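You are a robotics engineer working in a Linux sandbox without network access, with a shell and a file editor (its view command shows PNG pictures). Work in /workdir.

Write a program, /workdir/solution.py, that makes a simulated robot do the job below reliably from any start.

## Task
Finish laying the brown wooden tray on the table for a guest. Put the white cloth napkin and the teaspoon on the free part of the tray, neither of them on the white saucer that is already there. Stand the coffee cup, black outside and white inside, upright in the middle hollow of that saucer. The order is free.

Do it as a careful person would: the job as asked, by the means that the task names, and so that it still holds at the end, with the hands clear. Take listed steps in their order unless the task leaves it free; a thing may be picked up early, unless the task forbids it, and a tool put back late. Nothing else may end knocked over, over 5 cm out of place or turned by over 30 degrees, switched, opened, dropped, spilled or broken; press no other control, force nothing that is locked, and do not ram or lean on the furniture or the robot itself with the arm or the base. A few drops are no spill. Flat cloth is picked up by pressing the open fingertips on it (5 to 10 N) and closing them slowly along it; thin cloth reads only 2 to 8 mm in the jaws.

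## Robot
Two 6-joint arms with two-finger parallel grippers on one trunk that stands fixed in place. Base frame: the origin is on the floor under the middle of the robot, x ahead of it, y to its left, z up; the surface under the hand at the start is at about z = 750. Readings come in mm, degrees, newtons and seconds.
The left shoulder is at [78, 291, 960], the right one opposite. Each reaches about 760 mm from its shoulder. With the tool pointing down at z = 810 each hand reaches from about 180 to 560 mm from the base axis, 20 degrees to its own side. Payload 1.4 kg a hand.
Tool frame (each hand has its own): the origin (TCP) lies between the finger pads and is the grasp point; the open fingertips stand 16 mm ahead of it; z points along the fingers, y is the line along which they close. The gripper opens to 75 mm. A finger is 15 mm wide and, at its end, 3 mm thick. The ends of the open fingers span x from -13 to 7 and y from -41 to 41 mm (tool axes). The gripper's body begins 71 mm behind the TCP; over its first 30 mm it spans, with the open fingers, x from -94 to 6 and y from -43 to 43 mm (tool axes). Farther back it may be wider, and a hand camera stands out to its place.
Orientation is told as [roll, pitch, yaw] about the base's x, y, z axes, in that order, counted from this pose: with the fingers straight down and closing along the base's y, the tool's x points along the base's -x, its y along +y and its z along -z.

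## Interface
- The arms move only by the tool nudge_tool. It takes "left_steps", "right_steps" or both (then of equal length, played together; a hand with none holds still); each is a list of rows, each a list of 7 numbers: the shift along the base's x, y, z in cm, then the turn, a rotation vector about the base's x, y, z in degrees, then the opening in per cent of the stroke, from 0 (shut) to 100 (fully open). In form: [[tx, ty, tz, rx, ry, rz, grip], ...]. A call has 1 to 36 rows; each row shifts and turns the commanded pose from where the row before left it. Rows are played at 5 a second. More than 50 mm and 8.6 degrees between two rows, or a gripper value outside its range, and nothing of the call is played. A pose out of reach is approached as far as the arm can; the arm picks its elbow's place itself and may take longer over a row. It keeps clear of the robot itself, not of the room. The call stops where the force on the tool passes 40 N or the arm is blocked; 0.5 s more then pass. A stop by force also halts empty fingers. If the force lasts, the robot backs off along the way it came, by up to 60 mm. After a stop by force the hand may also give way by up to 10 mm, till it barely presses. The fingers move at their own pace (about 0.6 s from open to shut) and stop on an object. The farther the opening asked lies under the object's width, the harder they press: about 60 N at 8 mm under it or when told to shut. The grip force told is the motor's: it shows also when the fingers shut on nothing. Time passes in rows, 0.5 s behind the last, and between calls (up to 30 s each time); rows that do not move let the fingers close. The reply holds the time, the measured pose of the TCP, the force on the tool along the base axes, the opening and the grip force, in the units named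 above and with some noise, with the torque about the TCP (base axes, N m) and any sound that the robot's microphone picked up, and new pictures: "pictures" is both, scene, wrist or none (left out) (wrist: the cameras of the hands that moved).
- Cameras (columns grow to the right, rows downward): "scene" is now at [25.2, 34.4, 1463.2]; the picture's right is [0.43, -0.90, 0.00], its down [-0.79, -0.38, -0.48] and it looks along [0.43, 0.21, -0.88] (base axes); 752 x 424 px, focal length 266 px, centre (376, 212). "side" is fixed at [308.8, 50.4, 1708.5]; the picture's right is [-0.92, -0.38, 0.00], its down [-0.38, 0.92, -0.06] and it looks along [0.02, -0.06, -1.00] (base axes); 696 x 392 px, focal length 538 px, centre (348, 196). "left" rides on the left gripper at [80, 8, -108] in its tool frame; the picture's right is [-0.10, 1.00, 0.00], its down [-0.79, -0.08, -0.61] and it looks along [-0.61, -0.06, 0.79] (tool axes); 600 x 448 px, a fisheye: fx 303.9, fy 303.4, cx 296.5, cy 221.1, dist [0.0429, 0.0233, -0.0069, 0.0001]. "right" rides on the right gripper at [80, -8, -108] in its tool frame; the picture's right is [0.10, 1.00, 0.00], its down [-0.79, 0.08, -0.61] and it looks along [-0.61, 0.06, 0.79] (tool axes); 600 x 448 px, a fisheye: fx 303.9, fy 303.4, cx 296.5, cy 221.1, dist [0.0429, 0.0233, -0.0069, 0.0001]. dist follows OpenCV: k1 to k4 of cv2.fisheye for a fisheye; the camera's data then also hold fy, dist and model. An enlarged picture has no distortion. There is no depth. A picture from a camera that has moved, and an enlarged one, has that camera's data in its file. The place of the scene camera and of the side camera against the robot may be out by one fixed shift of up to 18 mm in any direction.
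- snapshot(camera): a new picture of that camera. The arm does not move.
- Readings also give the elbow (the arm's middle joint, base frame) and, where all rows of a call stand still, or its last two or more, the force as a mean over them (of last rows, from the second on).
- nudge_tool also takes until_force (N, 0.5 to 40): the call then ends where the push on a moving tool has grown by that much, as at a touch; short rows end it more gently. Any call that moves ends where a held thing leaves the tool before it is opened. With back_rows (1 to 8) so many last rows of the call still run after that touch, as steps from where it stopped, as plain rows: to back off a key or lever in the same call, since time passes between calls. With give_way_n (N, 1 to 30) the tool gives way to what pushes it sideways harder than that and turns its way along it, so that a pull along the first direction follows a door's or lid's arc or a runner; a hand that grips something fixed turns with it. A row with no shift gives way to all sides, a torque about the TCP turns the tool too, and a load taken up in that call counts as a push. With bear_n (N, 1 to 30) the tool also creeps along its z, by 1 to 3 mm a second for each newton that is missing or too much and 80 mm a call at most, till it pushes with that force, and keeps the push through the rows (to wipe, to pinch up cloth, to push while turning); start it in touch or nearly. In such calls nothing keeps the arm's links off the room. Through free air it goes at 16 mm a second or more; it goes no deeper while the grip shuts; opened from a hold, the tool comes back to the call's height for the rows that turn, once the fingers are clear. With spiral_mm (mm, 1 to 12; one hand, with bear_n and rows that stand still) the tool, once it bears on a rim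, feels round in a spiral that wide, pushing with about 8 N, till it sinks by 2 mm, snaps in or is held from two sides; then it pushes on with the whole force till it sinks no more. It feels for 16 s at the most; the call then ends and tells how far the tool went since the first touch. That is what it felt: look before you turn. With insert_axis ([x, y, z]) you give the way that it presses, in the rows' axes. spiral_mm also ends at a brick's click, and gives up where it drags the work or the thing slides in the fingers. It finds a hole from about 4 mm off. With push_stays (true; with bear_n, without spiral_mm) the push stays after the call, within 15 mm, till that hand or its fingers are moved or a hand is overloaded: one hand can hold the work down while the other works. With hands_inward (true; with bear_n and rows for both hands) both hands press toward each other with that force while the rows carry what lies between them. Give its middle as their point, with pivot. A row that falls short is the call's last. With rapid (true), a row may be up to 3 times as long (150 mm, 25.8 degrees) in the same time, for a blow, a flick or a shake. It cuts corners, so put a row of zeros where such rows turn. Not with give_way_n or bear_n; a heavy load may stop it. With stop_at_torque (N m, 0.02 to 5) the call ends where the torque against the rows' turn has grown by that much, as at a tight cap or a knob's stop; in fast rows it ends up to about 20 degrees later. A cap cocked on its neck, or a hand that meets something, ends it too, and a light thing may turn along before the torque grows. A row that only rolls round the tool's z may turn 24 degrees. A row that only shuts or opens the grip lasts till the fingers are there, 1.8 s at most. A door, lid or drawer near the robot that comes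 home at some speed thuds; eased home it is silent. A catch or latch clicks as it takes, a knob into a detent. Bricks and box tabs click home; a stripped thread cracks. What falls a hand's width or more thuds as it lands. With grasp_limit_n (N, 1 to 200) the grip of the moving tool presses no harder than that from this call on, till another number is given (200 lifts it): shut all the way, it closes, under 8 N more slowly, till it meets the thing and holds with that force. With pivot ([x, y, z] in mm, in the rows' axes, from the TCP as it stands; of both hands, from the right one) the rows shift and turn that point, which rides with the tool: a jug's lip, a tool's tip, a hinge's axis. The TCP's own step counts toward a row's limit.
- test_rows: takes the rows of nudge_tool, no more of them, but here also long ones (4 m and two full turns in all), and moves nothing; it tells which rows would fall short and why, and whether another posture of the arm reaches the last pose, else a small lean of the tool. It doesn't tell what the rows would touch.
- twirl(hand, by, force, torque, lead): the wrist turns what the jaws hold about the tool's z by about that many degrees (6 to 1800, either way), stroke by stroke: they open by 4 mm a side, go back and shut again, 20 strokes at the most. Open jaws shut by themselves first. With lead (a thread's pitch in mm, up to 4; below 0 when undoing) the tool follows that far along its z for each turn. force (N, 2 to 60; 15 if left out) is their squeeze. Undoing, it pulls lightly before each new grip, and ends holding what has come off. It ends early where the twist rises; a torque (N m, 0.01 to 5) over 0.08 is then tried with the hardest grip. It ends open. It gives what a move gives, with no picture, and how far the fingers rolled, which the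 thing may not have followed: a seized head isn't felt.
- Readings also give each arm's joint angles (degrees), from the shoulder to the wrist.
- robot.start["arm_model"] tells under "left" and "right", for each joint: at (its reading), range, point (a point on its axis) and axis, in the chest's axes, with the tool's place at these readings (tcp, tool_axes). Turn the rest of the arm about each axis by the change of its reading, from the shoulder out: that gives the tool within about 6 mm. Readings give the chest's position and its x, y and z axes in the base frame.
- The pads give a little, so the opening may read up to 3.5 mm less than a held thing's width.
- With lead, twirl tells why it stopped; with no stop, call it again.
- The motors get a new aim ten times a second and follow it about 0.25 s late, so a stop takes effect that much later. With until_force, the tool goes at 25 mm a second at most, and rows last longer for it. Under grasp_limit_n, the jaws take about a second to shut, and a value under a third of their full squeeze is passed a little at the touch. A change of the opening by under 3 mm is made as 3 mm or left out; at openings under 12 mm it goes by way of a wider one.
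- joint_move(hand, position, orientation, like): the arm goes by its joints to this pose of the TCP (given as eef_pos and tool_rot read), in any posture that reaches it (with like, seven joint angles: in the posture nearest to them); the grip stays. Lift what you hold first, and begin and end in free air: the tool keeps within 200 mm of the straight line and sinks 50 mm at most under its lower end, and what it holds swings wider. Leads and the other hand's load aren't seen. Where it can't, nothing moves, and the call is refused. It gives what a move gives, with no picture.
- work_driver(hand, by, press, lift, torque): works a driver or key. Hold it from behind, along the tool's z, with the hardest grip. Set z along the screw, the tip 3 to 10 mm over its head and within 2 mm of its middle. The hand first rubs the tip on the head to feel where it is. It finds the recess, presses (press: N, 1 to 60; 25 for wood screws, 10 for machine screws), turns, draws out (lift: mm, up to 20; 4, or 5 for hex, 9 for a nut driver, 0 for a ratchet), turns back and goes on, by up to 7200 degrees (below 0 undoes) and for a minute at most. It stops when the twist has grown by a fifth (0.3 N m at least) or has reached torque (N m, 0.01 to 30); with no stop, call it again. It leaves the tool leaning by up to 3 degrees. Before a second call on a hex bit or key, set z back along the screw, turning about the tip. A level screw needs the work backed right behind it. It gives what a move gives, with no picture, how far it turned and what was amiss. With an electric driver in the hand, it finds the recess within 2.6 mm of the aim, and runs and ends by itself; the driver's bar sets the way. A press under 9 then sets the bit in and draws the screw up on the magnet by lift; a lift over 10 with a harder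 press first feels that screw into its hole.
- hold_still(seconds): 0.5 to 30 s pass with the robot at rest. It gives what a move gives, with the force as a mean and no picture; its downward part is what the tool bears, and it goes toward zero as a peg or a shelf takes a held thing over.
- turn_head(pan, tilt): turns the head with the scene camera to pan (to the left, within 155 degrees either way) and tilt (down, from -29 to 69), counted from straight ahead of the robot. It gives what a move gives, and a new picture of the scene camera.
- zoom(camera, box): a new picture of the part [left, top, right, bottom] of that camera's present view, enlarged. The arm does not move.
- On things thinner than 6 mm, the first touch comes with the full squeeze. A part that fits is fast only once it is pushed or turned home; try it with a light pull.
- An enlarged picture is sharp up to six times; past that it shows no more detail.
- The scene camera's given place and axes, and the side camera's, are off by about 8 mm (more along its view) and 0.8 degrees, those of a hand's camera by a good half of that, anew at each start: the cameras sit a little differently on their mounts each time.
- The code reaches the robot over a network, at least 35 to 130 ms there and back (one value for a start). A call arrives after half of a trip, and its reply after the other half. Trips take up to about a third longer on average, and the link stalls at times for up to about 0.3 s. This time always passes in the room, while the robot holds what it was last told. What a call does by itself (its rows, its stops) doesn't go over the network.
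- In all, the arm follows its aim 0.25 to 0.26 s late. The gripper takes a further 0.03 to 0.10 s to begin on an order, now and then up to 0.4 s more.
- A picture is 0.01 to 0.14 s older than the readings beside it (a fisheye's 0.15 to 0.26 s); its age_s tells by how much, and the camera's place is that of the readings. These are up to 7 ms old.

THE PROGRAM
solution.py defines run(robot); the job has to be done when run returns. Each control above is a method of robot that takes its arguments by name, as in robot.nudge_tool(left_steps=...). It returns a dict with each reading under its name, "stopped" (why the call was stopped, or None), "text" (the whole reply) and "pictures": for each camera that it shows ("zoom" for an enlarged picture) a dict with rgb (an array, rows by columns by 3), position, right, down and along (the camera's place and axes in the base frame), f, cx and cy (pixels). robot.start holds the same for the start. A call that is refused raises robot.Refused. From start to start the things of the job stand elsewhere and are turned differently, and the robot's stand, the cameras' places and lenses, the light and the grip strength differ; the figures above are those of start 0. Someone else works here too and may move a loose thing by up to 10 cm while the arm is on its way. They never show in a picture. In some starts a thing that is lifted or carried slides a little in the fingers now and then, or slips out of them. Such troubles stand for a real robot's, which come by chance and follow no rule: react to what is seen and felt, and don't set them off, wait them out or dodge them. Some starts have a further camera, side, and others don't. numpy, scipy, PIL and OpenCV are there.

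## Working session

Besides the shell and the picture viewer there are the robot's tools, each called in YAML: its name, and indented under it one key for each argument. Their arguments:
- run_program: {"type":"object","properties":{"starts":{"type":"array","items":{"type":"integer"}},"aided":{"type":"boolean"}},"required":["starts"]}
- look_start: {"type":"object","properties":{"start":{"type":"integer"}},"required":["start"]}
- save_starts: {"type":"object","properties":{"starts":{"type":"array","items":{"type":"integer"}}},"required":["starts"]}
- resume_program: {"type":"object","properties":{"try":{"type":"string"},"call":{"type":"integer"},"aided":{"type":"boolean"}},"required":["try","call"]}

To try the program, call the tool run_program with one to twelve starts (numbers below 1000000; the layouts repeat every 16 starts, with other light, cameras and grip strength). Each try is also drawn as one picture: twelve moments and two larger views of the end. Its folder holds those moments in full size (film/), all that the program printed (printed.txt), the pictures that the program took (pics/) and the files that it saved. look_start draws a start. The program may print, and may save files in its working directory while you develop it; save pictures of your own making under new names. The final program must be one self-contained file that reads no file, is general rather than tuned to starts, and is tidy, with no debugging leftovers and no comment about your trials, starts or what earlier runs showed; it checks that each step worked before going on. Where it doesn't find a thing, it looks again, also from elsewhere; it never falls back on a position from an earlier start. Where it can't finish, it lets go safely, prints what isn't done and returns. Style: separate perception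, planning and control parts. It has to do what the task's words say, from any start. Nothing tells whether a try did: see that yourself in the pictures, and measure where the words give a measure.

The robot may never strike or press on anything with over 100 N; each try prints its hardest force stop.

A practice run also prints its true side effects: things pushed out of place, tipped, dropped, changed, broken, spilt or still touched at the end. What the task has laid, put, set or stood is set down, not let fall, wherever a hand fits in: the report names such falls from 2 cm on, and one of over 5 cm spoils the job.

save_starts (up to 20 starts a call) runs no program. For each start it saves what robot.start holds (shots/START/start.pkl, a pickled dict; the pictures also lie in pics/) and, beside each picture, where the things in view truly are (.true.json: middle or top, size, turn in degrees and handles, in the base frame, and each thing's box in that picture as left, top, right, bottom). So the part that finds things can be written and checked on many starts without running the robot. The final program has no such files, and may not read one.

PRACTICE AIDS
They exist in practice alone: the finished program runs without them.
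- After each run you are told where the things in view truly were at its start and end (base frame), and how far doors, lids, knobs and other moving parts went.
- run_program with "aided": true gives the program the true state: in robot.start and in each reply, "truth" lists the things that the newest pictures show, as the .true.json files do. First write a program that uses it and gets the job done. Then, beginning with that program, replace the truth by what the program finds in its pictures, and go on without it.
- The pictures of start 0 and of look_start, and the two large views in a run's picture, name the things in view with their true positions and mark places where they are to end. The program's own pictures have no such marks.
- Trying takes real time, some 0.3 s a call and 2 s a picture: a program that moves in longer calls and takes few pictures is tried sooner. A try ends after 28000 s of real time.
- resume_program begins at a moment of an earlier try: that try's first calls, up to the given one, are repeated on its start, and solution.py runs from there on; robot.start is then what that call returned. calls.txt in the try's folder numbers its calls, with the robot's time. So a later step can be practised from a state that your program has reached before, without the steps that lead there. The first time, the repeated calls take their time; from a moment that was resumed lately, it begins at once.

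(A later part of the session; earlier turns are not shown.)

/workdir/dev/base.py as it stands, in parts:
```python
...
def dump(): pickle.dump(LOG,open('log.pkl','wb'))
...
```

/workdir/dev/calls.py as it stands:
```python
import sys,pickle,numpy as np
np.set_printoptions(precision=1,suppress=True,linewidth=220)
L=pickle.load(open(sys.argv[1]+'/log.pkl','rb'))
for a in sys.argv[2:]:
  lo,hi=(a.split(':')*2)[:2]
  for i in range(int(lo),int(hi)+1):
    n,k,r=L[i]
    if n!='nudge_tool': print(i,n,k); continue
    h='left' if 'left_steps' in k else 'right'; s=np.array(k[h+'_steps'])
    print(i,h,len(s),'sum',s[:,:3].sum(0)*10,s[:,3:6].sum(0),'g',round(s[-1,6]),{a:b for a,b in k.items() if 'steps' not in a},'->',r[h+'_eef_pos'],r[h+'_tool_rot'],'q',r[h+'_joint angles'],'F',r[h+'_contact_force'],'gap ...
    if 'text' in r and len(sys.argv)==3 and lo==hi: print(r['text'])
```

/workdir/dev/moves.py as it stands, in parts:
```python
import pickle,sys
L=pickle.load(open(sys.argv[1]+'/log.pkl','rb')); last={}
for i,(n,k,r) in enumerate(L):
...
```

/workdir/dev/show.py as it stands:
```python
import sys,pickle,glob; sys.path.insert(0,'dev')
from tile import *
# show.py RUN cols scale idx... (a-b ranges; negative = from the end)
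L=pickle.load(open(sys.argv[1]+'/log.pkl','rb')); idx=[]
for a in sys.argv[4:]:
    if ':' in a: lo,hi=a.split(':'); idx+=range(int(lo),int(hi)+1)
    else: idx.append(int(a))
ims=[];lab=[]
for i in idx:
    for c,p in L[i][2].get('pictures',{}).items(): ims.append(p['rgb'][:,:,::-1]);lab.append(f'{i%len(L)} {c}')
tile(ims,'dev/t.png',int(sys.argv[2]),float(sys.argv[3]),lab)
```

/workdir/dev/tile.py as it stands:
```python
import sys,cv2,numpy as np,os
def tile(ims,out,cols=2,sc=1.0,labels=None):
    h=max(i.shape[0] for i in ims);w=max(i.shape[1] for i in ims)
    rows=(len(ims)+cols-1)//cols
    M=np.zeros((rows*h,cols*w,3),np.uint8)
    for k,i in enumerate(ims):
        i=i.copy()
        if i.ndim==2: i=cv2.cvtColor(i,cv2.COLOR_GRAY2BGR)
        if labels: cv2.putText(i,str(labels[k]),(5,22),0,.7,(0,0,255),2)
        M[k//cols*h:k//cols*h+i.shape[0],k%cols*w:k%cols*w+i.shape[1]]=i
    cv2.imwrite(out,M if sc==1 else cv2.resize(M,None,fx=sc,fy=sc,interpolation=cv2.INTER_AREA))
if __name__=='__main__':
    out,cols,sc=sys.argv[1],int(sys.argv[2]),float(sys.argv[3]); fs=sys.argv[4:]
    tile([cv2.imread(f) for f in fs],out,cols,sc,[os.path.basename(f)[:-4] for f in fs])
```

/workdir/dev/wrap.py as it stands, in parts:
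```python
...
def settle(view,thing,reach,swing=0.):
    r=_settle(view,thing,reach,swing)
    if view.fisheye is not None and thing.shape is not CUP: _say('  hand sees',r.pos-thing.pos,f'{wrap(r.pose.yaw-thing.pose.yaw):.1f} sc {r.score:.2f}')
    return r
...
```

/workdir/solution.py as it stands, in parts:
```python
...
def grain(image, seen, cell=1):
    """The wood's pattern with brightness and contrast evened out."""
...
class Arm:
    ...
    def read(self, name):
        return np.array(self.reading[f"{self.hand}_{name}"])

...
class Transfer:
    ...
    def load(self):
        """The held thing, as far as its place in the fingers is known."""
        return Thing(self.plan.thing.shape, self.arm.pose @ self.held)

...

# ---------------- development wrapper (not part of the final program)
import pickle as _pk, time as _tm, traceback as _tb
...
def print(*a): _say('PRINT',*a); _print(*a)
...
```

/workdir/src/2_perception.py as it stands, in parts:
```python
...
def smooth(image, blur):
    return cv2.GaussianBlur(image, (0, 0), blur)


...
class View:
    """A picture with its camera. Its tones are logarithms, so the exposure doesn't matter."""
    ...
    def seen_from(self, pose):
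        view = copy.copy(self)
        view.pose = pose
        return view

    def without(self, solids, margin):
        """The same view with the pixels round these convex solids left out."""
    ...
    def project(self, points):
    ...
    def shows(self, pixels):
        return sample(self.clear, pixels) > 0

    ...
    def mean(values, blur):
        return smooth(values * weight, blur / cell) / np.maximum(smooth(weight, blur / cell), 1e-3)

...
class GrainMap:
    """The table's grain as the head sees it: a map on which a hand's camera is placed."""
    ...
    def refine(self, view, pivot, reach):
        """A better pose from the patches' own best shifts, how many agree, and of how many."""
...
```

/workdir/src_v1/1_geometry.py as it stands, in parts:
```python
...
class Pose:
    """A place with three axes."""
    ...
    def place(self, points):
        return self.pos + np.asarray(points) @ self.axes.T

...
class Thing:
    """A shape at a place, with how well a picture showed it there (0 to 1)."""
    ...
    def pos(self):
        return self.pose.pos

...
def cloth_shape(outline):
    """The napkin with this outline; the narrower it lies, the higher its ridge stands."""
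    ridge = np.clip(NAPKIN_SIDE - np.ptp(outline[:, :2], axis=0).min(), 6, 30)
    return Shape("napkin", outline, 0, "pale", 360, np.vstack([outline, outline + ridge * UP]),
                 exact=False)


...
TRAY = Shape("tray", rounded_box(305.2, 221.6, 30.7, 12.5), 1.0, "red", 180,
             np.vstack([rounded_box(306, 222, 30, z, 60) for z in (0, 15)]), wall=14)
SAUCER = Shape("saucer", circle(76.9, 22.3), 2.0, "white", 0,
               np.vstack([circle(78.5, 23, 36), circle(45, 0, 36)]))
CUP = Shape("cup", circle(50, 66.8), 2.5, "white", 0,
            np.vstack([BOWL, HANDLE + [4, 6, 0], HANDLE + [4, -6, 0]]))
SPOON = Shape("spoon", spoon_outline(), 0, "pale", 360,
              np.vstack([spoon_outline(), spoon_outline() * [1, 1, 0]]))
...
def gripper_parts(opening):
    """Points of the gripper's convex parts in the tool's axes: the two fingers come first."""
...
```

```bash
cd /workdir && for r in runs/01[3456]_*; do echo "== $r"; grep -E "PLAN|locate" $r/notes.txt | sed -E 's/cost.*//; s/ +/ /g' | tr '\n' '|' | sed 's/|\(\[[0-9]*\] PLAN\)/\n\1/g'; echo; done
```

```text
== runs/013_start1
[14] PLAN napkin right open 75 tilt 0/0 route 17 z 830|[16] locate right True [ 4.6 -10. 3.6] [-0.7 2.1 2.8]|[31] locate right True [ 4.2 -9.8 3.2] [-1.5 1.6 2.4]
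[54] PLAN spoon left open 34 tilt 0/26 route 19 z 800|[56] locate left True [ 5.8 -1.8 4.2] [ 0.8 0.7 -2.1]|[78] locate left True [ 5.9 3.5 -3.4] [ 1.9 -0. -1.6]
[98] PLAN cup left open 42 tilt 56/56 route 19 z 852|[100] locate left True [ 6.7 2. -1.8] [ 1.4 0.6 -2.1]
[148] PLAN cup right open 42 tilt 32/35 route 19 z 851|[150] locate right True [ 3.1 -10.7 0.3] [-0.4 2.4 2.6]
[233] PLAN cup right open 42 tilt 39/43 route 5 z 852|[235] locate right True [ 2.3 -11.7 -0.5] [-1.5 0.9 2.3]
[320] PLAN cup right open 42 tilt 39/35 route 5 z 848|[322] locate right True [ 1.1 -12.8 1.9] [-1.3 0.9 2.3]
[363] PLAN cup right open 42 tilt 39/35 route 5 z 848|[365] locate right True [ 1.1 -13.2 2.3] [-1.2 0.9 2.5]|
== runs/013_start14
[14] PLAN napkin right open 75 tilt 0/0 route 17 z 830|[16] locate right True [-1.6 5.9 1.9] [-0.2 0.3 0.8]|[29] locate right True [-7.3 1.9 1.5] [-0.5 -0.2 0.2]
[52] PLAN spoon left open 34 tilt 0/18 route 25 z 800|[54] locate left True [-1. -0.2 0.5] [ 0.1 -3.1 3.1]|[75] locate left True [-8.1 -5.5 3.2] [-2.3 -0.7 3.2]
[136] PLAN napkin right open 72 tilt 0/0 route 23 z 830|[138] locate right True [-5.6 0.6 3.1] [-0.3 -0.4 0.7]
[186] PLAN napkin right open 72 tilt 0/0 route 23 z 830|[188] locate right True [-5.4 0.7 3.1] [-0.3 -0.3 0.7]
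[235] PLAN napkin right open 68 tilt 0/0 route 23 z 830|[237] locate right True [-5.3 0.5 3. ] [-0.2 -0.3 0.8]
[281] PLAN napkin right open 72 tilt 0/0 route 23 z 830|[283] locate right True [-5. 1.1 3.1] [-0.2 -0.4 0.8]|
== runs/013_start4
[14] PLAN napkin right open 75 tilt 0/0 route 17 z 830|[16] locate right True [ 1.7 -8.5 -0.5] [-1.2 -1. 1.6]|[29] locate right True [-0.2 -9.2 0.7] [-1.2 -1.1 1.4]
[54] PLAN spoon left open 34 tilt 0/10 route 19 z 800|[56] locate left True [ 3.1 -8.3 -2. ] [ 0. -1. 5.1]|[79] locate left True [-1.8 -7.2 -2.1] [-0.4 -0.9 5.3]
[100] PLAN cup left open 42 tilt 43/43 route 29 z 852|[102] locate left True [ 3.4 -11.3 -0.6] [ 0.4 -0. 4.8]|
== runs/013_start9
[14] PLAN napkin right open 75 tilt 0/0 route 17 z 830|[16] locate right True [ -4.9 -16. -0.1] [0.6 0.3 3.9]|[31] locate right True [ -5.6 -13.9 2.1] [0.2 0.7 3.7]
[54] PLAN spoon left open 34 tilt 0/10 route 19 z 800|[56] locate left True [-5.1 -4.1 4.6] [-2.5 3.3 0.1]|[81] locate left True [-4.5 -0.4 -3.6] [-3.5 -1.9 0.3]
[101] PLAN cup left open 42 tilt 43/43 route 23 z 852|[103] locate left True [-13.9 -20.8 -9.4] [-3.3 -1.4 0.4]
[113] PLAN cup left open 42 tilt 43/43 route 23 z 852|[115] locate left True [-11.7 -12.4 -0.6] [-3.2 0.9 2. ]|
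== runs/014_start1
[14] PLAN napkin right |[16] locate right True [ 4.7 -10. 3.9] [-0.8 2.1 2.7]|[33] locate right True [ 3.9 -9.6 3.1] [-1.5 1.8 2.5]
[50] PLAN spoon right |[52] locate right True [ 4.2 -14.6 1.8] [-0.1 -1.1 2.5]|[72] locate right True [ -1.9 -10. -1.1] [-1.9 -0.9 3.2]
[89] PLAN cup left |[91] locate left True [ 7.4 0.8 -3.8] [ 2.6 0.5 -1.9]|[108] locate left True [ 1.1 2.2 -4. ] [ 0.5 1.2 -1. ]
[125] PLAN cup right |[127] locate right True [ 0.1 -10.9 2.8] [-1.5 0.9 2.5]|[143] locate left True [ 1.1 -0.7 0.4] [ 0.4 1.1 -1.7]|
== runs/015_start14
[14] PLAN napkin right |[16] locate right True [2.9 4.6 0.5] [-0.4 0.1 0.7]|[29] locate right True [-1.8 1.7 0.9] [-0.6 -0.3 0.4]
[46] PLAN spoon left |[48] locate left True [ 4.7 -2. -0.2] [ 0.1 -3.1 3.1]
[63] PLAN spoon left |[65] locate left True [ 5.1 -2.1 2.6] [-0.9 -2.9 3.6]
[82] PLAN spoon left |[84] locate left True [ 5.1 -1.9 2.4] [-0.9 -2.9 3.7]
[109] PLAN spoon left |[111] locate left True [ 5.1 -1. 2.8] [-0.3 -3.1 3.6]
[138] PLAN spoon left |[140] locate left True [11.3 -0.3 -6.3] [-0.1 -2.8 2.8]
[158] PLAN spoon left |[160] locate left True [ 8.8 -1.5 -4.3] [-0.3 -3. 2.9]
[197] PLAN cup right |[199] locate right True [1.8 4.1 0.5] [ 1.1 -0.7 0.4]|[224] locate left True [ 0.9 -2.5 8. ] [ 1.2 -3.1 3.5]|
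== runs/015_start2
[14] PLAN napkin right |[16] locate right True [-3.4 -9.7 1.2] [ 2.4 0.5 -1.1]|[34] locate right True [-8.5 -7.3 2.3] [ 1.8 -0.6 -1.4]
[51] PLAN spoon right |[53] locate right True [-1.8 -4.5 0.5] [ 0.3 2.7 -1.1]|[77] locate right True [-4.6 -8.4 1.8] [ 2. 1.1 -1.4]
[92] PLAN cup left |[94] locate left True [-5.6 -3.8 1.7] [-1.2 -0.5 2.3]|[110] locate right True [-7.2 -9.7 -0.4] [ 0.8 1.4 -0.7]|
== runs/015_start3
[14] PLAN napkin right |[16] locate right True [ 4.8 -5.5 -0.5] [ 3.1 -0.8 -0.2]|[28] locate right True [1.8 2.1 0.1] [ 2.9 1. -0.3]
[45] PLAN spoon right |[47] locate right True [ 8.3 -7.2 0.3] [1.4 3.1 0. ]|[68] locate right True [ 3.2 -2.3 1.6] [-0.1 3.1 -0.3]
[84] PLAN cup right |[86] locate right True [ 4.4 -5.7 -8. ] [ 2.3 2.5 -1.2]|[107] locate left True [ 3. 5.6 -1.1] [-1.3 0.8 0.7]|
== runs/015_start5
[14] PLAN napkin right |[16] locate right True [2.1 4.6 1. ] [ 0.1 2. -3.7]|[28] locate right True [-7.9 12.5 2.2] [ 1.9 1.2 -4.1]
[48] PLAN spoon left |[50] locate left True [-5.9 21.7 6.1] [-0.3 0.9 -1.9]|[71] locate left True [-1.6 24.6 0.3] [ 1.3 0.5 -1.8]
[87] PLAN cup left |[89] locate left True [-6.1 21. 1.8] [-1. 0.4 -1.2]|[109] locate right True [-3. 13.4 -2.3] [-2.4 0.3 -2.1]|
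== runs/015_start6
[14] PLAN napkin right |[16] locate right True [ 0.6 -3.2 1.3] [-0.8 -1.6 0.6]|[31] locate right True [-1.5 -5.3 1.5] [-0.2 -1.9 0.2]
[48] PLAN spoon left |[50] locate left True [ 0.3 -4.1 -0.3] [ 1.2 -0.6 -0.7]|[77] locate left True [ 1.8 -1.7 -1.1] [ 0.1 0.9 -0.7]
[96] PLAN cup left |[98] locate left True [ 0.7 -5.2 0.6] [ 1.3 0.9 -0.5]|[124] locate right True [-3.9 -9.7 4.9] [ 2.1 0.4 -0.2]|
== runs/015_start7
[14] PLAN napkin right |[16] locate right True [ 7.9 -4.3 -2.3] [-0.3 -1.6 -0.2]|[38] locate right True [ 6.5 -4.3 -1.3] [ 0.5 -1.3 -0.5]
[55] PLAN spoon right |[57] locate right True [ 7.5 -3.4 -4. ] [-0.5 -1.5 -0.3]|[82] locate right True [ 6.7 -2.5 -1.6] [ 2.8 0.6 -0.5]
[98] PLAN cup left |[100] locate left True [ 4.9 -7. -8.5] [-0.2 3.4 -4.9]|[116] locate right True [ 5.4 -6.5 1.2] [ 2.2 1.8 -0.7]|
== runs/016_start10
[14] PLAN napkin right |[16] locate right True [1.1 0.6 1.9] [ 3. -1.7 -0.7]|[31] locate right True [-2.4 4.2 2.7] [ 3.2 0.1 -0.6]
[48] PLAN spoon left |[50] locate left True [ 1.7 15.8 5.3] [-2. 3.6 -1.8]
[91] PLAN spoon left |[93] locate left True [-1.1 15.6 0.2] [-1.9 3.7 -1.9]|[118] locate left True [ 4.8 19.4 -3.1] [-3.4 -1.9 -0.3]
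[136] PLAN cup left |[138] locate left True [-2.2 11.8 -5. ] [-0.3 4. -3.5]|[155] locate right True [-1.6 1. -1.2] [-0.5 2.7 0.5]|
== runs/016_start11
[14] PLAN napkin right |[16] locate right True [15.3 -3.2 -1.8] [ 3.5 -0. 5. ]|[34] locate right True [11.4 3.3 1.2] [2.4 1.8 4.8]
[52] PLAN spoon left |[54] locate left True [8. 7.8 2.8] [ 2.4 -2.1 -0. ]
[77] PLAN spoon left |[79] locate left True [8.4 7.9 1.2] [ 2.4 -2.3 0. ]|[97] locate left True [7.8 3.6 1.3] [ 2.8 -1.4 0. ]
[113] PLAN cup left |[115] locate left True [ 3.9 11. 3.1] [-1.4 -2. 0.7]|[132] locate right True [6.7 2. 0.4] [-2.7 -0. 6.6]|
== runs/016_start12
[14] PLAN napkin right |[16] locate right True [-4.5 12.9 2.2] [-0.8 -3. -2.1]|[31] locate right True [-2.4 10.4 4.5] [-2.8 -0.9 -2.4]
[48] PLAN spoon left |[50] locate left True [-3.9 10.1 3.5] [-1.7 0.2 -0.9]|[71] locate left True [ 1. 14.2 -1.1] [-1.6 -1.4 -0.8]
[85] PLAN cup left |[87] locate left True [-6.7 10.8 -2.5] [-0.9 2. -1.8]|[105] locate right True [-1.5 5.9 7.9] [ 0.9 -2.5 -3. ]|
== runs/016_start13
[14] PLAN napkin right |[16] locate right True [ 3.1 -1.4 3.5] [-3.4 -0. 1.8]|[30] locate right True [ 3.3 -5.6 3.8] [-3.3 -1.2 1.7]
[47] PLAN spoon left |[49] locate left True [ 5.2 -13.8 1.7] [-1.8 -4. 1. ]|[70] locate left True [ 17.3 -30.6 17.5] [-1.5 -2.2 -0.6]
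[93] PLAN cup left |[95] locate left True [ 6.5 -8.3 5.9] [-1.4 -3.4 2.2]|[114] locate right True [ 0.4 -11.5 8.1] [ 2.2 -1.1 0.2]|
== runs/016_start14
[14] PLAN napkin right |[16] locate right True [2.5 4.4 0.5] [-0.4 -0.1 0.7]|[29] locate right True [-1.8 1.9 0.7] [-0.6 -0.5 0.5]
[45] PLAN spoon left |[47] locate left True [ 5.3 -1.8 -1.8] [ 0.1 -3.1 3.1]|[69] locate left True [ 3.7 -4.3 0.9] [-2.4 -1.7 4.3]
[85] PLAN cup right |[87] locate right True [2. 2.5 4.1] [1.4 0. 0.4]|[105] locate left True [ 1.1 -1.7 7.9] [ 1.3 -2.9 3.6]|
== runs/016_start15
[14] PLAN napkin right |[16] locate right True [14.2 -1.6 0.1] [2.3 0.9 2.6]
[63] PLAN napkin right |[65] locate right True [13.1 -0.9 0.8] [0.3 2.4 2.7]
[80] PLAN napkin right |[82] locate right True [ 5.4 11.7 3. ] [-1.3 1.9 2.6]|[94] locate right True [ 9.7 -0.6 2.4] [1.3 2. 2.5]
[113] PLAN spoon left |[115] locate left True [14.7 10. 1.7] [0.8 0.9 1.2]|[145] locate left True [10.2 11.2 -0. ] [-0.8 1.3 1.3]
[159] PLAN cup left |[161] locate left True [14.1 5.7 -0.7] [1.3 1. 0.7]|[180] locate right True [ 5.3 -0.3 0.6] [-0.8 0.7 3. ]|
== runs/016_start4
[14] PLAN napkin right |[16] locate right True [ 1.2 -8.3 -0.4] [-1.1 -1. 1.6]|[32] locate right True [-0.3 -9.5 0.5] [-1.2 -1.1 1.4]
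[50] PLAN spoon left |[52] locate left True [ 2.6 -8.5 -1.4] [-0.1 -1. 5.1]|[80] locate left True [-1.9 -6.7 -2.1] [-0.5 -0.9 5.3]
[95] PLAN cup left |[97] locate left True [ 3.3 -10.5 -0.9] [ 0.4 -0.1 4.8]|[121] locate right True [ -3.3 -11.4 4. ] [ 1.2 -1.1 1. ]|
== runs/016_start8
[14] PLAN napkin right |[16] locate right True [-8.5 -2.1 0.4] [1.7 0.6 1.8]|[35] locate right True [-12.2 -0.8 1. ] [1.2 1.4 1.7]
[52] PLAN spoon left |[54] locate left True [-9.2 2.1 1.1] [-1.2 -0.9 -0.7]
[69] PLAN spoon right |[71] locate right True [-7.9 -2.5 -0.3] [1.8 0.5 1.8]|[99] locate right True [-11.7 -1.9 0.2] [-0.7 1.7 1.8]
[116] PLAN cup left |[118] locate left True [-9.5 0.4 3.9] [-0. -0.8 -0.8]|[135] locate right True [-14.8 -2.8 -0.1] [-0.8 1.3 2.4]|
```

```bash
cd /workdir && python3 dev/show.py runs/016_start13 2 1.0 48 69 && cp dev/t.png dev/t1.png; python3 dev/calls.py runs/016_start13 69
```

```text
69 left 2 sum [0. 0. 0.] [0. 0. 0.] g 0 {'pictures': 'wrist'} -> [384.6, -52.9, 794.7] [-1.6, 3.7, 46.0] q [40.8, 54.3, 0.0, 68.5, 55.8, 86.2, 86.9] F [2.7, -2.1, -0.4] gap 6.3 None 124.9
time: 124.9
left_eef_pos: [384.6, -52.9, 794.7]
left_tool_rot: [-1.6, 3.7, 46.0]
left_contact_force: [2.7, -2.1, -0.4]
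left_mean force: [2.63, -1.78, -0.05]
left_ft_torque: [0.04, 0.02, -0.01]
left_finger_gap: 6.3
left_grip_force: 7.7
left_joint angles: [40.8, 54.3, 0.0, 68.5, 55.8, 86.2, 86.9]
left_elbow: [236.9, 146.8, 1113.9]
right_eef_pos: [305.5, -453.7, 1017.8]
right_tool_rot: [-3.0, -9.3, -28.6]
right_contact_force: [1.6, -0.4, -0.5]
right_mean force: [1.83, -0.37, 0.65]
right_ft_torque: [-0.03, -0.04, -0.07]
right_finger_gap: 74.8
right_grip_force: 0.0
right_joint angles: [-30.2, 5.3, 0.0, 89.6, 75.7, 92.7, -1.6]
right_elbow: [97.9, -322.0, 1222.9]
left joints allow a turn about the tool's z of: [210.0, -30.0]
chest position: [-0.2, -0.1, 960.1]
chest axes: [[1.0, 0.0, 0.0], [0.0, 1.0, 0.0], [0.0, 0.0, 1.0]]
head pan, tilt: [-0.1, 58.1]
```

View /workdir/dev/t1.png

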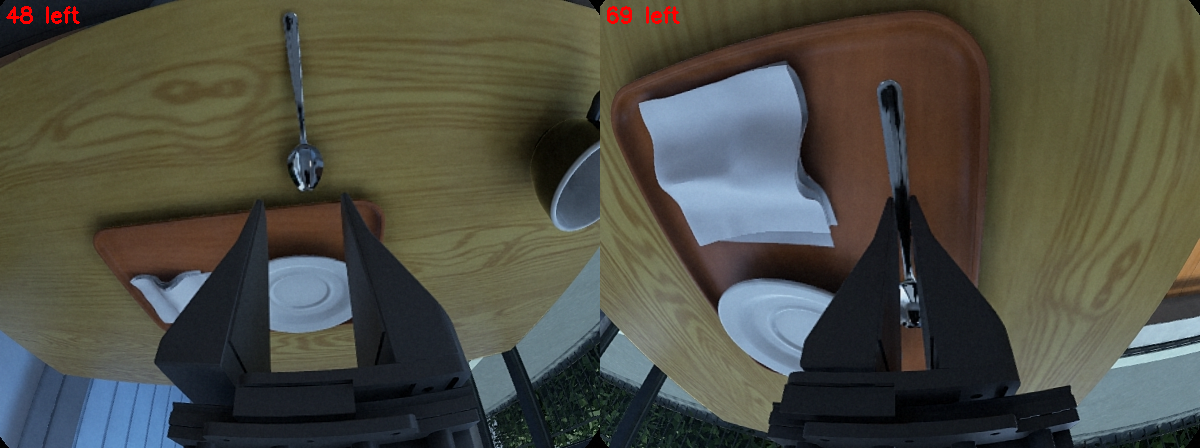

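```bash
cd /workdir && cat > dev/replay.py <<'EOF'
# replay.py RUN... : replays a logged run with its own program, and saves each locate's inputs to dev/cases/RUN.pkl
import sys,pickle,os
import numpy as np
class Refused(Exception): pass
class Fake:
    def __init__(s,L): s.L=L; s.i=0; s.start=L[0][2]; s.Refused=Refused
    def __getattr__(s,n):
        def f(**k):
            s.i+=1
            assert s.L[s.i][0]==n,(s.i,n,s.L[s.i][0])
            return s.L[s.i][2]
        return f
os.makedirs('dev/cases',exist_ok=True)
for run in sys.argv[1:]:
    src=open(run+'/solution.py').read().split('# ---------------- development wrapper')[0]
    import types; M=types.ModuleType('m'); sys.modules['m']=M; g=M.__dict__; exec(src,g)
    L=pickle.load(open(run+'/log.pkl','rb')); R=Fake(L); cases=[]; maps={}
    old=g['Arm'].locate
    P=lambda p:(p.pos,p.axes)
    def locate(s,scout,solids=()):
        before=(s.shift,s.twist)
        r=old(s,scout,solids)
        maps['fine']=scout.grain.maps[1]; maps['seen']=scout.grain.seen
        cases.append(dict(i=R.i,hand=s.hand,pic=s.reading['pictures'][s.hand],read=P(s.read_pose),before=before,after=(s.shift,s.twist),ok=r,mount=P(s.mount),gap=s.gap,solids=list(solids),
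            scene={n:(P(t.pose),t.shape.outline) for n,t in scout.scene.items()}))
        return r
    g['Arm'].locate=locate
    try: g['run'](R)
    except Exception as e: print(run,'diverged',repr(e)[:100])
    pickle.dump((maps,cases),open('dev/cases/'+os.path.basename(run)+'.pkl','wb')); print(run,len(cases),R.i,len(L))
EOF
export OMP_NUM_THREADS=1 OPENBLAS_NUM_THREADS=1
(python3 dev/replay.py runs/016_start1{3,0,1,2} runs/015_start{14,2,3} runs/013_start9 > dev/o1.txt 2>&1 &) ; python3 dev/replay.py runs/016_start{14,15,4,8} runs/015_start{5,6,7} runs/014_start1 > dev/o2.txt 2>&1; sleep 20; cat dev/o1.txt dev/o2.txt
```

```text
The tray is laid.
runs/016_start14 6 126 127
The napkin: stopped in row 21 (right hand): the held thing left the tool; the commanded pose is now the measured one. Looking again.
The napkin: the hand doesn't see it where the head did. Looking again.
The tray is laid.
runs/016_start15 8 213 214
The tray is laid.
runs/016_start4 6 142 143
The spoon: the hand doesn't see it where the head did. Looking again.
The tray is laid.
runs/016_start8 7 159 160
The tray is laid.
runs/015_start5 6 131 132
The tray is laid.
runs/015_start6 6 149 150
The tray is laid.
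runs/015_start7 6 140 141
The tray is laid.
runs/014_start1 8 167 168
```

```bash
cd /workdir && sleep 30; cat dev/o1.txt | grep runs; cat > dev/loc.py <<'EOF'
exec(open('dev/lib.py').read())
import os
SH={'tray':TRAY,'saucer':SAUCER,'cup':CUP,'spoon':SPOON}
def cases(pat='*'):
    for f in sorted(glob.glob(f'dev/cases/{pat}.pkl')):
        maps,cs=pickle.load(open(f,'rb'))
        gm=GrainMap.__new__(GrainMap); gm.seen=maps['seen']; gm.maps={1:maps['fine'],2:smooth(maps['fine'],1)[::2,::2]}
        for c in cs:
            c['run']=os.path.basename(f)[:-4]; c['gm']=gm
            c['scene']={n:Thing(SH.get(n) or cloth_shape(o),Pose(*p)) for n,(p,o) in c['scene'].items()}
            c['read']=Pose(*c['read']); c['mount']=Pose(*c['mount'])
            for k in('before','after'): c[k]=Pose(c['read'].pos+c[k][0],c['read'].axes@c[k][1])
            v=View(c['pic']).seen_from(c['before']@c['mount'])
            v=v.without([c['before'].place(p) for p in gripper_parts(c['gap'])[:3]],6)
            c['raw']=v.without(c['solids'],8)
            c['view']=c['raw'].without([c['scene'][n].body for n in("saucer","cup","spoon","napkin") if n in c['scene']],8)
            yield c
EOF
cat > dev/l1.py <<'EOF'
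exec(open('dev/loc.py').read())
for c in cases(sys.argv[1]):
    v=c['view'].seen_from(c['after']@c['mount'])
    p,a,n=c['gm'].refine(v,c['after'].pos,3)
    raw=c['raw'].seen_from(v.pose); sc=c['scene']
    tv=raw.without([sc[k].body for k in('cup','napkin','saucer') if k in sc],4)
    t=settle(tv,sc['tray'],0.1); s=settle(raw.without([sc['cup'].body],4),sc['saucer'],0.1)
    t2=settle(tv,sc['tray'],10); s2=settle(raw.without([sc['cup'].body],4),sc['saucer'],10)
    sh=lambda t,v:v.shows(v.project(t.outline)[None]).mean()
    print(c['run'][1:],c['i'],c['hand'][0],f'z{c["after"].pos[2]:.0f}',c['after'].pos-c['read'].pos,f'agree {a}/{n} {a/max(n,1):.2f} tray {sh(t,tv):.2f} {t.score:.2f} {t2.score:.2f}',(t2.pos-t.pos)[:2],f'sau {sh(s,raw):.2f} {s.score:.2f} {s2.score:.2f}',(s2.pos-s.pos)[:2])
EOF
export OMP_NUM_THREADS=1; python3 dev/l1.py '*' | sed -E 's/ +/ /g'
```

```text
runs/016_start13 6 196 197
runs/016_start10 7 199 200
runs/016_start11 7 160 161
runs/016_start12 6 130 131
runs/015_start14 10 256 257
runs/015_start2 6 136 137
runs/015_start3 6 154 155
runs/013_start9 6 217 218
13_start9 15 r z876 [ -4.9 -16. -0.1] agree 584/917 0.64 tray 0.46 0.83 0.83 [ 0.5 0.5] sau 0.34 0.93 0.93 [ 0.1 0. ]
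13_start9 30 r z832 [ -5.6 -13.9 2.1] agree 509/685 0.74 tray 0.31 0.60 0.60 [-0.1 -0.5] sau 1.00 0.84 0.84 [ 0.5 0.1]
13_start9 55 l z881 [-5.1 -4.1 4.6] agree 425/931 0.46 tray 0.41 0.79 0.79 [-0.1 0.5] sau 0.10 0.27 0.29 [-4.7 2.4]
13_start9 80 l z787 [-4.5 -0.4 -3.6] agree 150/273 0.55 tray 0.51 0.71 0.71 [ 0.5 -0.1] sau 0.46 0.92 0.92 [ 0.1 -0.1]
13_start9 102 l z917 [-13.9 -20.8 -9.4] agree 172/456 0.38 tray 0.00 -0.00 -0.00 [-9.9 -9.9] sau 0.00 -0.00 -0.00 [-9.9 -9.9]
13_start9 114 l z934 [-11.7 -12.4 -0.6] agree 187/320 0.58 tray 0.00 -0.00 -0.00 [-9.9 -9.9] sau 0.00 -0.00 -0.00 [-9.9 -9.9]
14_start1 15 r z881 [ 4.7 -10. 3.9] agree 687/978 0.70 tray 0.35 0.63 0.63 [ 0.1 0.1] sau 0.32 0.84 0.83 [-0.5 0. ]
14_start1 32 r z829 [ 3.9 -9.6 3.1] agree 403/559 0.72 tray 0.36 0.66 0.65 [-0.1 0.1] sau 1.00 0.98 0.98 [ 0.5 0.1]
14_start1 51 r z874 [ 4.2 -14.6 1.8] agree 274/916 0.30 tray 0.00 -0.00 -0.00 [-9.9 -9.9] sau 0.00 -0.00 -0.00 [-9.9 -9.9]
14_start1 71 r z797 [ -1.9 -10. -1.1] agree 71/191 0.37 tray 0.37 0.34 0.36 [ 2.4 -2.8] sau 0.67 0.24 0.66 [-9.9 -6.5]
14_start1 90 l z916 [ 7.4 0.8 -3.8] agree 152/250 0.61 tray 0.40 0.74 0.75 [-0.1 0.1] sau 1.00 0.88 0.89 [-0.3 2. ]
14_start1 107 l z847 [ 1.1 2.2 -4. ] agree 249/307 0.81 tray 0.14 0.27 0.27 [-1. 1.2] sau 0.00 -0.00 -0.00 [-9.9 -9.9]
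14_start1 126 r z928 [ 0.1 -10.9 2.8] agree 310/709 0.44 tray 0.59 0.75 0.75 [ 0.1 0.1] sau 1.00 0.97 0.97 [ 0.1 0.5]
14_start1 142 l z1081 [ 1.1 -0.7 0.4] agree 706/979 0.72 tray 0.54 0.77 0.77 [-0.1 0.5] sau 0.59 0.99 0.99 [ 0.5 -0.1]
15_start14 15 r z876 [ 2.9 4.6 0.5] agree 485/908 0.53 tray 0.30 0.52 0.52 [ 0. 0.] sau 0.26 0.65 0.66 [-1.8 4.9]
15_start14 28 r z831 [-1.8 1.7 0.9] agree 456/589 0.77 tray 0.33 0.55 0.56 [-0.1 0.1] sau 1.00 0.86 0.86 [-0.1 0.1]
15_start14 47 l z880 [ 4.7 -2. -0.2] agree 358/688 0.52 tray 0.34 0.69 0.69 [-0.5 0.5] sau 0.32 0.79 0.78 [-3.5 -2.4]
15_start14 64 l z877 [ 5.1 -2.1 2.6] agree 283/665 0.43 tray 0.34 0.67 0.66 [-0.4 0. ] sau 0.36 0.87 0.86 [-2.6 -0.9]
15_start14 83 l z876 [ 5.1 -1.9 2.4] agree 286/681 0.42 tray 0.33 0.65 0.65 [-0.5 0.1] sau 0.34 0.84 0.84 [-3. -0.3]
15_start14 110 l z875 [ 5.1 -1. 2.8] agree 223/631 0.35 tray 0.37 0.74 0.75 [ 0.1 -0.1] sau 0.44 0.98 0.98 [ 0.5 -0.1]
15_start14 139 l z867 [11.3 -0.3 -6.3] agree 286/769 0.37 tray 0.29 0.58 0.58 [-0.3 0. ] sau 0.16 0.41 0.40 [-12.2 5.5]
15_start14 159 l z877 [ 8.8 -1.5 -4.3] agree 327/836 0.39 tray 0.28 0.56 0.56 [-0.5 0.5] sau 0.16 0.38 0.36 [-9.1 -2. ]
15_start14 198 r z918 [ 1.8 4.1 0.5] agree 154/716 0.22 tray 0.24 0.48 0.48 [-0.5 0.7] sau 0.86 0.98 0.98 [ 0.1 0.5]
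15_start14 223 l z1046 [ 0.9 -2.5 8. ] agree 610/1064 0.57 tray 0.74 0.80 0.80 [ 0.1 -0.1] sau 0.67 0.99 0.99 [-0.1 -0.1]
15_start2 15 r z876 [-3.4 -9.7 1.2] agree 295/704 0.42 tray 0.54 0.74 0.74 [-0.5 -0.1] sau 0.49 0.97 0.98 [ 0.1 0.1]
15_start2 33 r z831 [-8.5 -7.3 2.3] agree 386/496 0.78 tray 0.28 0.50 0.50 [-0.1 0.1] sau 0.90 0.96 0.96 [ 0.5 -0.1]
15_start2 52 r z874 [-1.8 -4.5 0.5] agree 286/765 0.37 tray 0.08 0.19 0.19 [ 0.1 0.1] sau 0.00 -0.00 -0.00 [-9.9 -9.9]
15_start2 76 r z802 [-4.6 -8.4 1.8] agree 169/283 0.60 tray 0.42 0.72 0.71 [-0.3 -0.1] sau 0.41 0.95 0.95 [ 0.5 0.1]
15_start2 93 l z921 [-5.6 -3.8 1.7] agree 388/820 0.47 tray 0.00 -0.00 -0.00 [-9.9 -9.9] sau 0.00 -0.00 -0.00 [-9.9 -9.9]
15_start2 109 r z1025 [-7.2 -9.7 -0.4] agree 664/987 0.67 tray 0.53 0.65 0.65 [-0.5 -0.7] sau 0.66 0.98 0.98 [-0.1 0.1]
15_start3 15 r z876 [ 4.8 -5.5 -0.5] agree 646/954 0.68 tray 0.34 0.66 0.65 [ 0.7 -0.1] sau 0.39 0.98 0.98 [ 0.1 -0.1]
15_start3 27 r z834 [ 1.8 2.1 0.1] agree 494/605 0.82 tray 0.40 0.72 0.72 [-0.1 0.1] sau 1.00 0.98 0.98 [ 0. 0.1]
15_start3 46 r z874 [ 8.3 -7.2 0.3] agree 315/833 0.38 tray 0.36 0.69 0.69 [ 0.1 -0.1] sau 0.51 0.98 0.98 [ 0.1 -0.1]
15_start3 67 r z801 [ 3.2 -2.3 1.6] agree 181/333 0.54 tray 0.23 0.42 0.42 [ 0.4 0.5] sau 0.53 0.98 0.98 [ 0.1 0.1]
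15_start3 85 r z909 [ 4.4 -5.7 -8. ] agree 567/830 0.68 tray 0.21 0.46 0.46 [ 0.1 -0.3] sau 0.49 0.99 0.99 [ 0.1 -0.1]
15_start3 106 l z1029 [ 3. 5.6 -1.1] agree 792/983 0.81 tray 0.66 0.82 0.82 [ 0.1 -0.1] sau 0.61 0.99 0.99 [ 0.5 -0.1]
15_start5 15 r z877 [ 2.1 4.6 1. ] agree 305/739 0.41 tray 0.26 0.48 0.48 [-0.5 -0.5] sau 0.70 0.98 0.98 [-0.5 0.1]
15_start5 27 r z834 [-7.9 12.5 2.2] agree 577/797 0.72 tray 0.41 0.73 0.73 [-0.1 0.5] sau 1.00 0.97 0.97 [-0.1 0.1]
15_start5 49 l z883 [-5.9 21.7 6.1] agree 538/952 0.57 tray 0.27 0.56 0.56 [-0.1 0.1] sau 0.13 0.33 0.32 [-10.7 -4.2]
15_start5 70 l z796 [-1.6 24.6 0.3] agree 206/374 0.55 tray 0.33 0.78 0.78 [ 0.3 -0.1] sau 0.34 0.84 0.84 [ 0.1 -0.1]
15_start5 88 l z922 [-6.1 21. 1.8] agree 438/718 0.61 tray 0.02 0.05 0.06 [ 1.4 -1.1] sau 0.00 -0.00 -0.00 [-9.9 -9.9]
15_start5 108 r z1028 [-3. 13.4 -2.3] agree 543/841 0.65 tray 0.52 0.72 0.72 [-0.1 -0.1] sau 0.60 0.98 0.98 [ 0.5 0.7]
15_start6 15 r z879 [ 0.6 -3.2 1.3] agree 585/907 0.64 tray 0.28 0.51 0.51 [-0.2 -0.5] sau 0.33 0.80 0.82 [-1.6 2. ]
15_start6 30 r z833 [-1.5 -5.3 1.5] agree 475/606 0.78 tray 0.30 0.57 0.57 [ 0.3 0.3] sau 1.00 0.99 0.99 [ 0.5 0.1]
15_start6 49 l z879 [ 0.3 -4.1 -0.3] agree 633/991 0.64 tray 0.40 0.83 0.83 [ 0.1 0.5] sau 0.19 0.44 0.48 [-5.1 -2.1]
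15_start6 76 l z799 [ 1.8 -1.7 -1.1] agree 229/353 0.65 tray 0.47 0.79 0.79 [ 0.1 0. ] sau 0.38 0.93 0.93 [ 0.1 -0.1]
15_start6 97 l z921 [ 0.7 -5.2 0.6] agree 421/574 0.73 tray 0.00 -0.00 -0.00 [-9.9 -9.9] sau 0.00 -0.00 -0.00 [-9.9 -9.9]
15_start6 123 r z1034 [-3.9 -9.7 4.9] agree 539/1000 0.54 tray 0.56 0.77 0.77 [ 0.1 0.1] sau 0.62 0.99 0.99 [ 0.1 0.1]
15_start7 15 r z873 [ 7.9 -4.3 -2.3] agree 626/988 0.63 tray 0.25 0.50 0.49 [ 0.6 0.7] sau 0.24 0.63 0.60 [-2.4 4.3]
15_start7 37 r z832 [ 6.5 -4.3 -1.3] agree 483/615 0.79 tray 0.34 0.58 0.59 [-0.1 -0.5] sau 1.00 0.98 0.98 [ 0. 0.1]
15_start7 56 r z872 [ 7.5 -3.4 -4. ] agree 737/1033 0.71 tray 0.27 0.52 0.52 [ 0.1 0.1] sau 0.17 0.38 0.40 [ 0.7 5.1]
15_start7 81 r z804 [ 6.7 -2.5 -1.6] agree 199/360 0.55 tray 0.33 0.65 0.65 [-0.1 -0.4] sau 0.50 0.98 0.98 [ 0.1 -0.1]
15_start7 99 l z910 [ 4.9 -7. -8.5] agree 389/546 0.71 tray 0.26 0.51 0.51 [ 0.1 -0.1] sau 0.43 0.98 0.98 [-0.7 1. ]
15_start7 115 r z1033 [ 5.4 -6.5 1.2] agree 610/965 0.63 tray 0.53 0.60 0.60 [-2.4 -2.6] sau 0.64 0.98 0.98 [ 0.5 0.5]
16_start10 15 r z876 [ 1.1 0.6 1.9] agree 555/918 0.60 tray 0.29 0.46 0.46 [ 1.6 1.8] sau 0.19 0.49 0.49 [ 0.7 -0.1]
16_start10 30 r z832 [-2.4 4.2 2.7] agree 510/613 0.83 tray 0.34 0.66 0.66 [ 0. 0.] sau 1.00 0.98 0.98 [-0.5 0.1]
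16_start10 49 l z882 [ 1.7 15.8 5.3] agree 465/877 0.53 tray 0.49 0.77 0.77 [ 0.1 -0.1] sau 0.10 0.28 0.29 [ 0.2 2.4]
16_start10 92 l z873 [-1.1 15.6 0.2] agree 358/617 0.58 tray 0.48 0.79 0.79 [ 0.1 -0.1] sau 0.50 0.90 0.90 [-0.9 1.8]
16_start10 117 l z796 [ 4.8 19.4 -3.1] agree 111/204 0.54 tray 0.35 0.66 0.66 [-0.1 -0.1] sau 0.54 0.97 0.97 [ 0.2 -0.1]
16_start10 137 l z918 [-2.2 11.8 -5. ] agree 499/711 0.70 tray 0.42 0.76 0.76 [-0.1 0.1] sau 1.00 0.87 0.87 [-0.1 0.1]
16_start10 154 r z1025 [-1.6 1. -1.2] agree 555/970 0.57 tray 0.50 0.77 0.77 [ 0.7 0.5] sau 0.54 0.99 0.99 [-0.1 0.5]
16_start11 15 r z878 [15.3 -3.2 -1.8] agree 480/893 0.54 tray 0.58 0.80 0.80 [-0.1 -0.1] sau 0.41 0.99 0.99 [ 0. -0.1]
16_start11 33 r z834 [ 11.4 3.3 1.2] agree 512/580 0.88 tray 0.29 0.58 0.58 [-0.1 0.1] sau 1.00 0.99 0.99 [ 0.1 0.1]
16_start11 53 l z881 [ 8. 7.8 2.8] agree 336/842 0.40 tray 0.34 0.70 0.70 [ 0.1 0.5] sau 0.70 0.99 0.99 [ 0.1 -0.1]
16_start11 78 l z879 [ 8.4 7.9 1.2] agree 308/858 0.36 tray 0.38 0.75 0.75 [ 0. -0.5] sau 0.69 0.99 0.99 [ 0.1 -0.1]
16_start11 96 l z801 [ 7.8 3.6 1.3] agree 241/389 0.62 tray 0.53 0.75 0.75 [ 0.5 -0.1] sau 0.36 0.87 0.85 [ 3.1 0.1]
16_start11 114 l z920 [ 3.9 11. 3.1] agree 443/636 0.70 tray 0.31 0.64 0.64 [ 0. -0.1] sau 0.74 0.97 0.97 [ 0.1 -0.1]
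16_start11 131 r z1033 [ 6.7 2. 0.4] agree 531/813 0.65 tray 0.49 0.80 0.80 [ 0.1 0.1] sau 0.70 0.88 0.88 [-0.9 3. ]
16_start12 15 r z879 [-4.5 12.9 2.2] agree 279/721 0.39 tray 0.18 0.30 0.30 [ 3. 2.4] sau 0.69 0.98 0.98 [ 0.1 0. ]
16_start12 30 r z835 [-2.4 10.4 4.5] agree 441/553 0.80 tray 0.33 0.62 0.62 [-0.1 -0.1] sau 1.00 0.97 0.97 [ 0.1 -0.5]
16_start12 49 l z881 [-3.9 10.1 3.5] agree 481/940 0.51 tray 0.20 0.38 0.38 [-0.5 0.5] sau 0.02 0.22 0.23 [ 0.3 0.6]
16_start12 70 l z798 [ 1. 14.2 -1.1] agree 201/302 0.67 tray 0.38 0.68 0.67 [ 0.1 0.1] sau 0.49 0.95 0.95 [ 0.1 -0.1]
16_start12 86 l z918 [-6.7 10.8 -2.5] agree 376/543 0.69 tray 0.33 0.66 0.66 [-0.5 1.1] sau 0.71 0.96 0.97 [-0.1 1.2]
16_start12 104 r z1030 [-1.5 5.9 7.9] agree 552/948 0.58 tray 0.51 0.64 0.64 [ 0.5 0.1] sau 0.68 0.97 0.97 [ 0.1 0.3]
16_start13 15 r z878 [ 3.1 -1.4 3.5] agree 546/939 0.58 tray 0.27 0.48 0.47 [ 0.1 -0.5] sau 0.26 0.66 0.66 [-0.5 -0.1]
16_start13 29 r z831 [ 3.3 -5.6 3.8] agree 516/638 0.81 tray 0.31 0.56 0.56 [-0.1 0. ] sau 1.00 0.98 0.98 [-0.1 0.1]
16_start13 48 l z878 [ 5.2 -13.8 1.7] agree 597/825 0.72 tray 0.33 0.80 0.80 [-0.1 -0.4] sau 0.32 0.79 0.77 [-3.5 -2.4]
16_start13 69 l z812 [ 17.3 -30.6 17.5] agree 79/361 0.22 tray 0.55 0.22 0.58 [ 9.1 -8.7] sau 0.38 0.17 0.70 [11.1 -6.3]
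16_start13 94 l z909 [ 6.5 -8.3 5.9] agree 401/559 0.72 tray 0.24 0.49 0.49 [ 1.8 -1.8] sau 0.39 0.95 0.95 [-0.2 0.4]
16_start13 113 r z1035 [ 0.4 -11.5 8.1] agree 491/840 0.58 tray 0.61 0.75 0.75 [ 0.1 0.1] sau 0.67 0.93 0.93 [-0.4 -1.3]
16_start14 15 r z877 [ 2.5 4.4 0.5] agree 483/908 0.53 tray 0.32 0.52 0.53 [ 0.1 0. ] sau 0.29 0.68 0.70 [ 0.5 3.9]
16_start14 28 r z830 [-1.8 1.9 0.7] agree 455/590 0.77 tray 0.34 0.57 0.57 [-0.1 0.1] sau 1.00 0.85 0.86 [-0.1 -0.1]
16_start14 46 l z878 [ 5.3 -1.8 -1.8] agree 399/778 0.51 tray 0.28 0.56 0.56 [-0.5 -0.1] sau 0.13 0.32 0.29 [-7.6 -3.4]
16_start14 68 l z798 [ 3.7 -4.3 0.9] agree 135/323 0.42 tray 0.18 0.23 0.32 [-2.4 -5.1] sau 0.39 0.78 0.93 [ 3.5 -1.6]
16_start14 86 r z923 [ 2. 2.5 4.1] agree 178/649 0.27 tray 0.08 0.18 0.18 [ 0.7 -0.8] sau 0.12 0.33 0.33 [ 0.5 -0.7]
16_start14 104 l z1039 [ 1.1 -1.7 7.9] agree 513/911 0.56 tray 0.58 0.79 0.79 [-0.1 -0.5] sau 0.68 0.99 0.99 [-0.5 0.5]
16_start15 15 r z875 [14.2 -1.6 0.1] agree 662/998 0.66 tray 0.29 0.54 0.52 [ 1.4 0.3] sau 0.22 0.62 0.62 [-0.5 -0.1]
16_start15 64 r z874 [13.1 -0.9 0.8] agree 354/1017 0.35 tray 0.61 0.77 0.77 [ 0.5 -0.5] sau 0.06 0.19 0.19 [ 3.2 5.5]
16_start15 81 r z876 [ 5.4 11.7 3. ] agree 396/562 0.70 tray 0.42 0.68 0.68 [-0.5 0.1] sau 0.38 0.90 0.90 [-1.1 -2.4]
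16_start15 93 r z830 [ 9.7 -0.6 2.4] agree 520/606 0.86 tray 0.32 0.58 0.58 [-0.1 -0.1] sau 0.83 0.96 0.97 [ 0. 0.1]
16_start15 114 l z879 [ 14.7 10. 1.7] agree 633/897 0.71 tray 0.28 0.59 0.59 [-0.1 0.1] sau 0.14 0.41 0.41 [-0.5 0.5]
16_start15 144 l z797 [10.2 11.2 -0. ] agree 230/356 0.65 tray 0.51 0.76 0.76 [ 0.5 -0.5] sau 0.36 0.88 0.87 [ 0.1 0.1]
16_start15 160 l z918 [14.1 5.7 -0.7] agree 326/387 0.84 tray 0.24 0.48 0.48 [-0.1 0.1] sau 0.36 0.88 0.89 [-1.2 2.9]
16_start15 179 r z1022 [ 5.3 -0.3 0.6] agree 604/932 0.65 tray 0.51 0.71 0.71 [-0.1 0.1] sau 0.58 0.97 0.97 [ 0.5 0.1]
16_start4 15 r z872 [ 1.2 -8.3 -0.4] agree 681/1071 0.64 tray 0.31 0.61 0.61 [ 0.7 1.2] sau 0.33 0.89 0.89 [-1.6 1.6]
16_start4 31 r z833 [-0.3 -9.5 0.5] agree 527/709 0.74 tray 0.38 0.70 0.69 [-0.1 0.1] sau 1.00 0.82 0.82 [-0.1 0.1]
16_start4 51 l z873 [ 2.6 -8.5 -1.4] agree 243/749 0.32 tray 0.46 0.77 0.77 [ 0.1 0.5] sau 0.89 0.97 0.97 [-0.5 0.1]
16_start4 79 l z800 [-1.9 -6.7 -2.1] agree 224/303 0.74 tray 0.42 0.72 0.72 [-0.1 0.1] sau 0.46 0.92 0.92 [ 0.1 -0.1]
16_start4 96 l z922 [ 3.3 -10.5 -0.9] agree 272/320 0.85 tray 0.00 -0.00 0.00 [ 11.3 15.2] sau 0.00 -0.00 -0.00 [-9.9 -9.9]
16_start4 120 r z1033 [ -3.3 -11.4 4. ] agree 524/836 0.63 tray 0.52 0.66 0.65 [-0.1 -0.1] sau 0.64 0.95 0.95 [ 0.1 0.1]
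16_start8 15 r z878 [-8.5 -2.1 0.4] agree 534/868 0.62 tray 0.31 0.54 0.54 [-0.6 -0.5] sau 0.21 0.55 0.55 [-0.6 0.4]
16_start8 34 r z831 [-12.2 -0.8 1. ] agree 516/644 0.80 tray 0.31 0.57 0.57 [-0.5 0.5] sau 1.00 0.98 0.98 [-0.1 0.1]
16_start8 53 l z877 [-9.2 2.1 1.1] agree 594/908 0.65 tray 0.24 0.52 0.52 [ 0.1 -0.5] sau 0.13 0.33 0.33 [ 0.1 -0.1]
16_start8 70 r z873 [-7.9 -2.5 -0.3] agree 630/952 0.66 tray 0.23 0.43 0.43 [-0.5 0.5] sau 0.16 0.43 0.44 [ 0.1 5.1]
16_start8 98 r z802 [-11.7 -1.9 0.2] agree 173/353 0.49 tray 0.31 0.59 0.58 [-0.1 0.1] sau 0.48 0.98 0.98 [ 0.1 -0.1]
16_start8 117 l z921 [-9.5 0.4 3.9] agree 313/370 0.85 tray 0.19 0.39 0.39 [ 2.1 -2.8] sau 0.44 0.99 0.99 [ 0. -0.1]
16_start8 134 r z1032 [-14.8 -2.8 -0.1] agree 508/886 0.57 tray 0.51 0.74 0.74 [-0.5 -1.1] sau 0.67 0.99 0.99 [-0.1 0.1]
```

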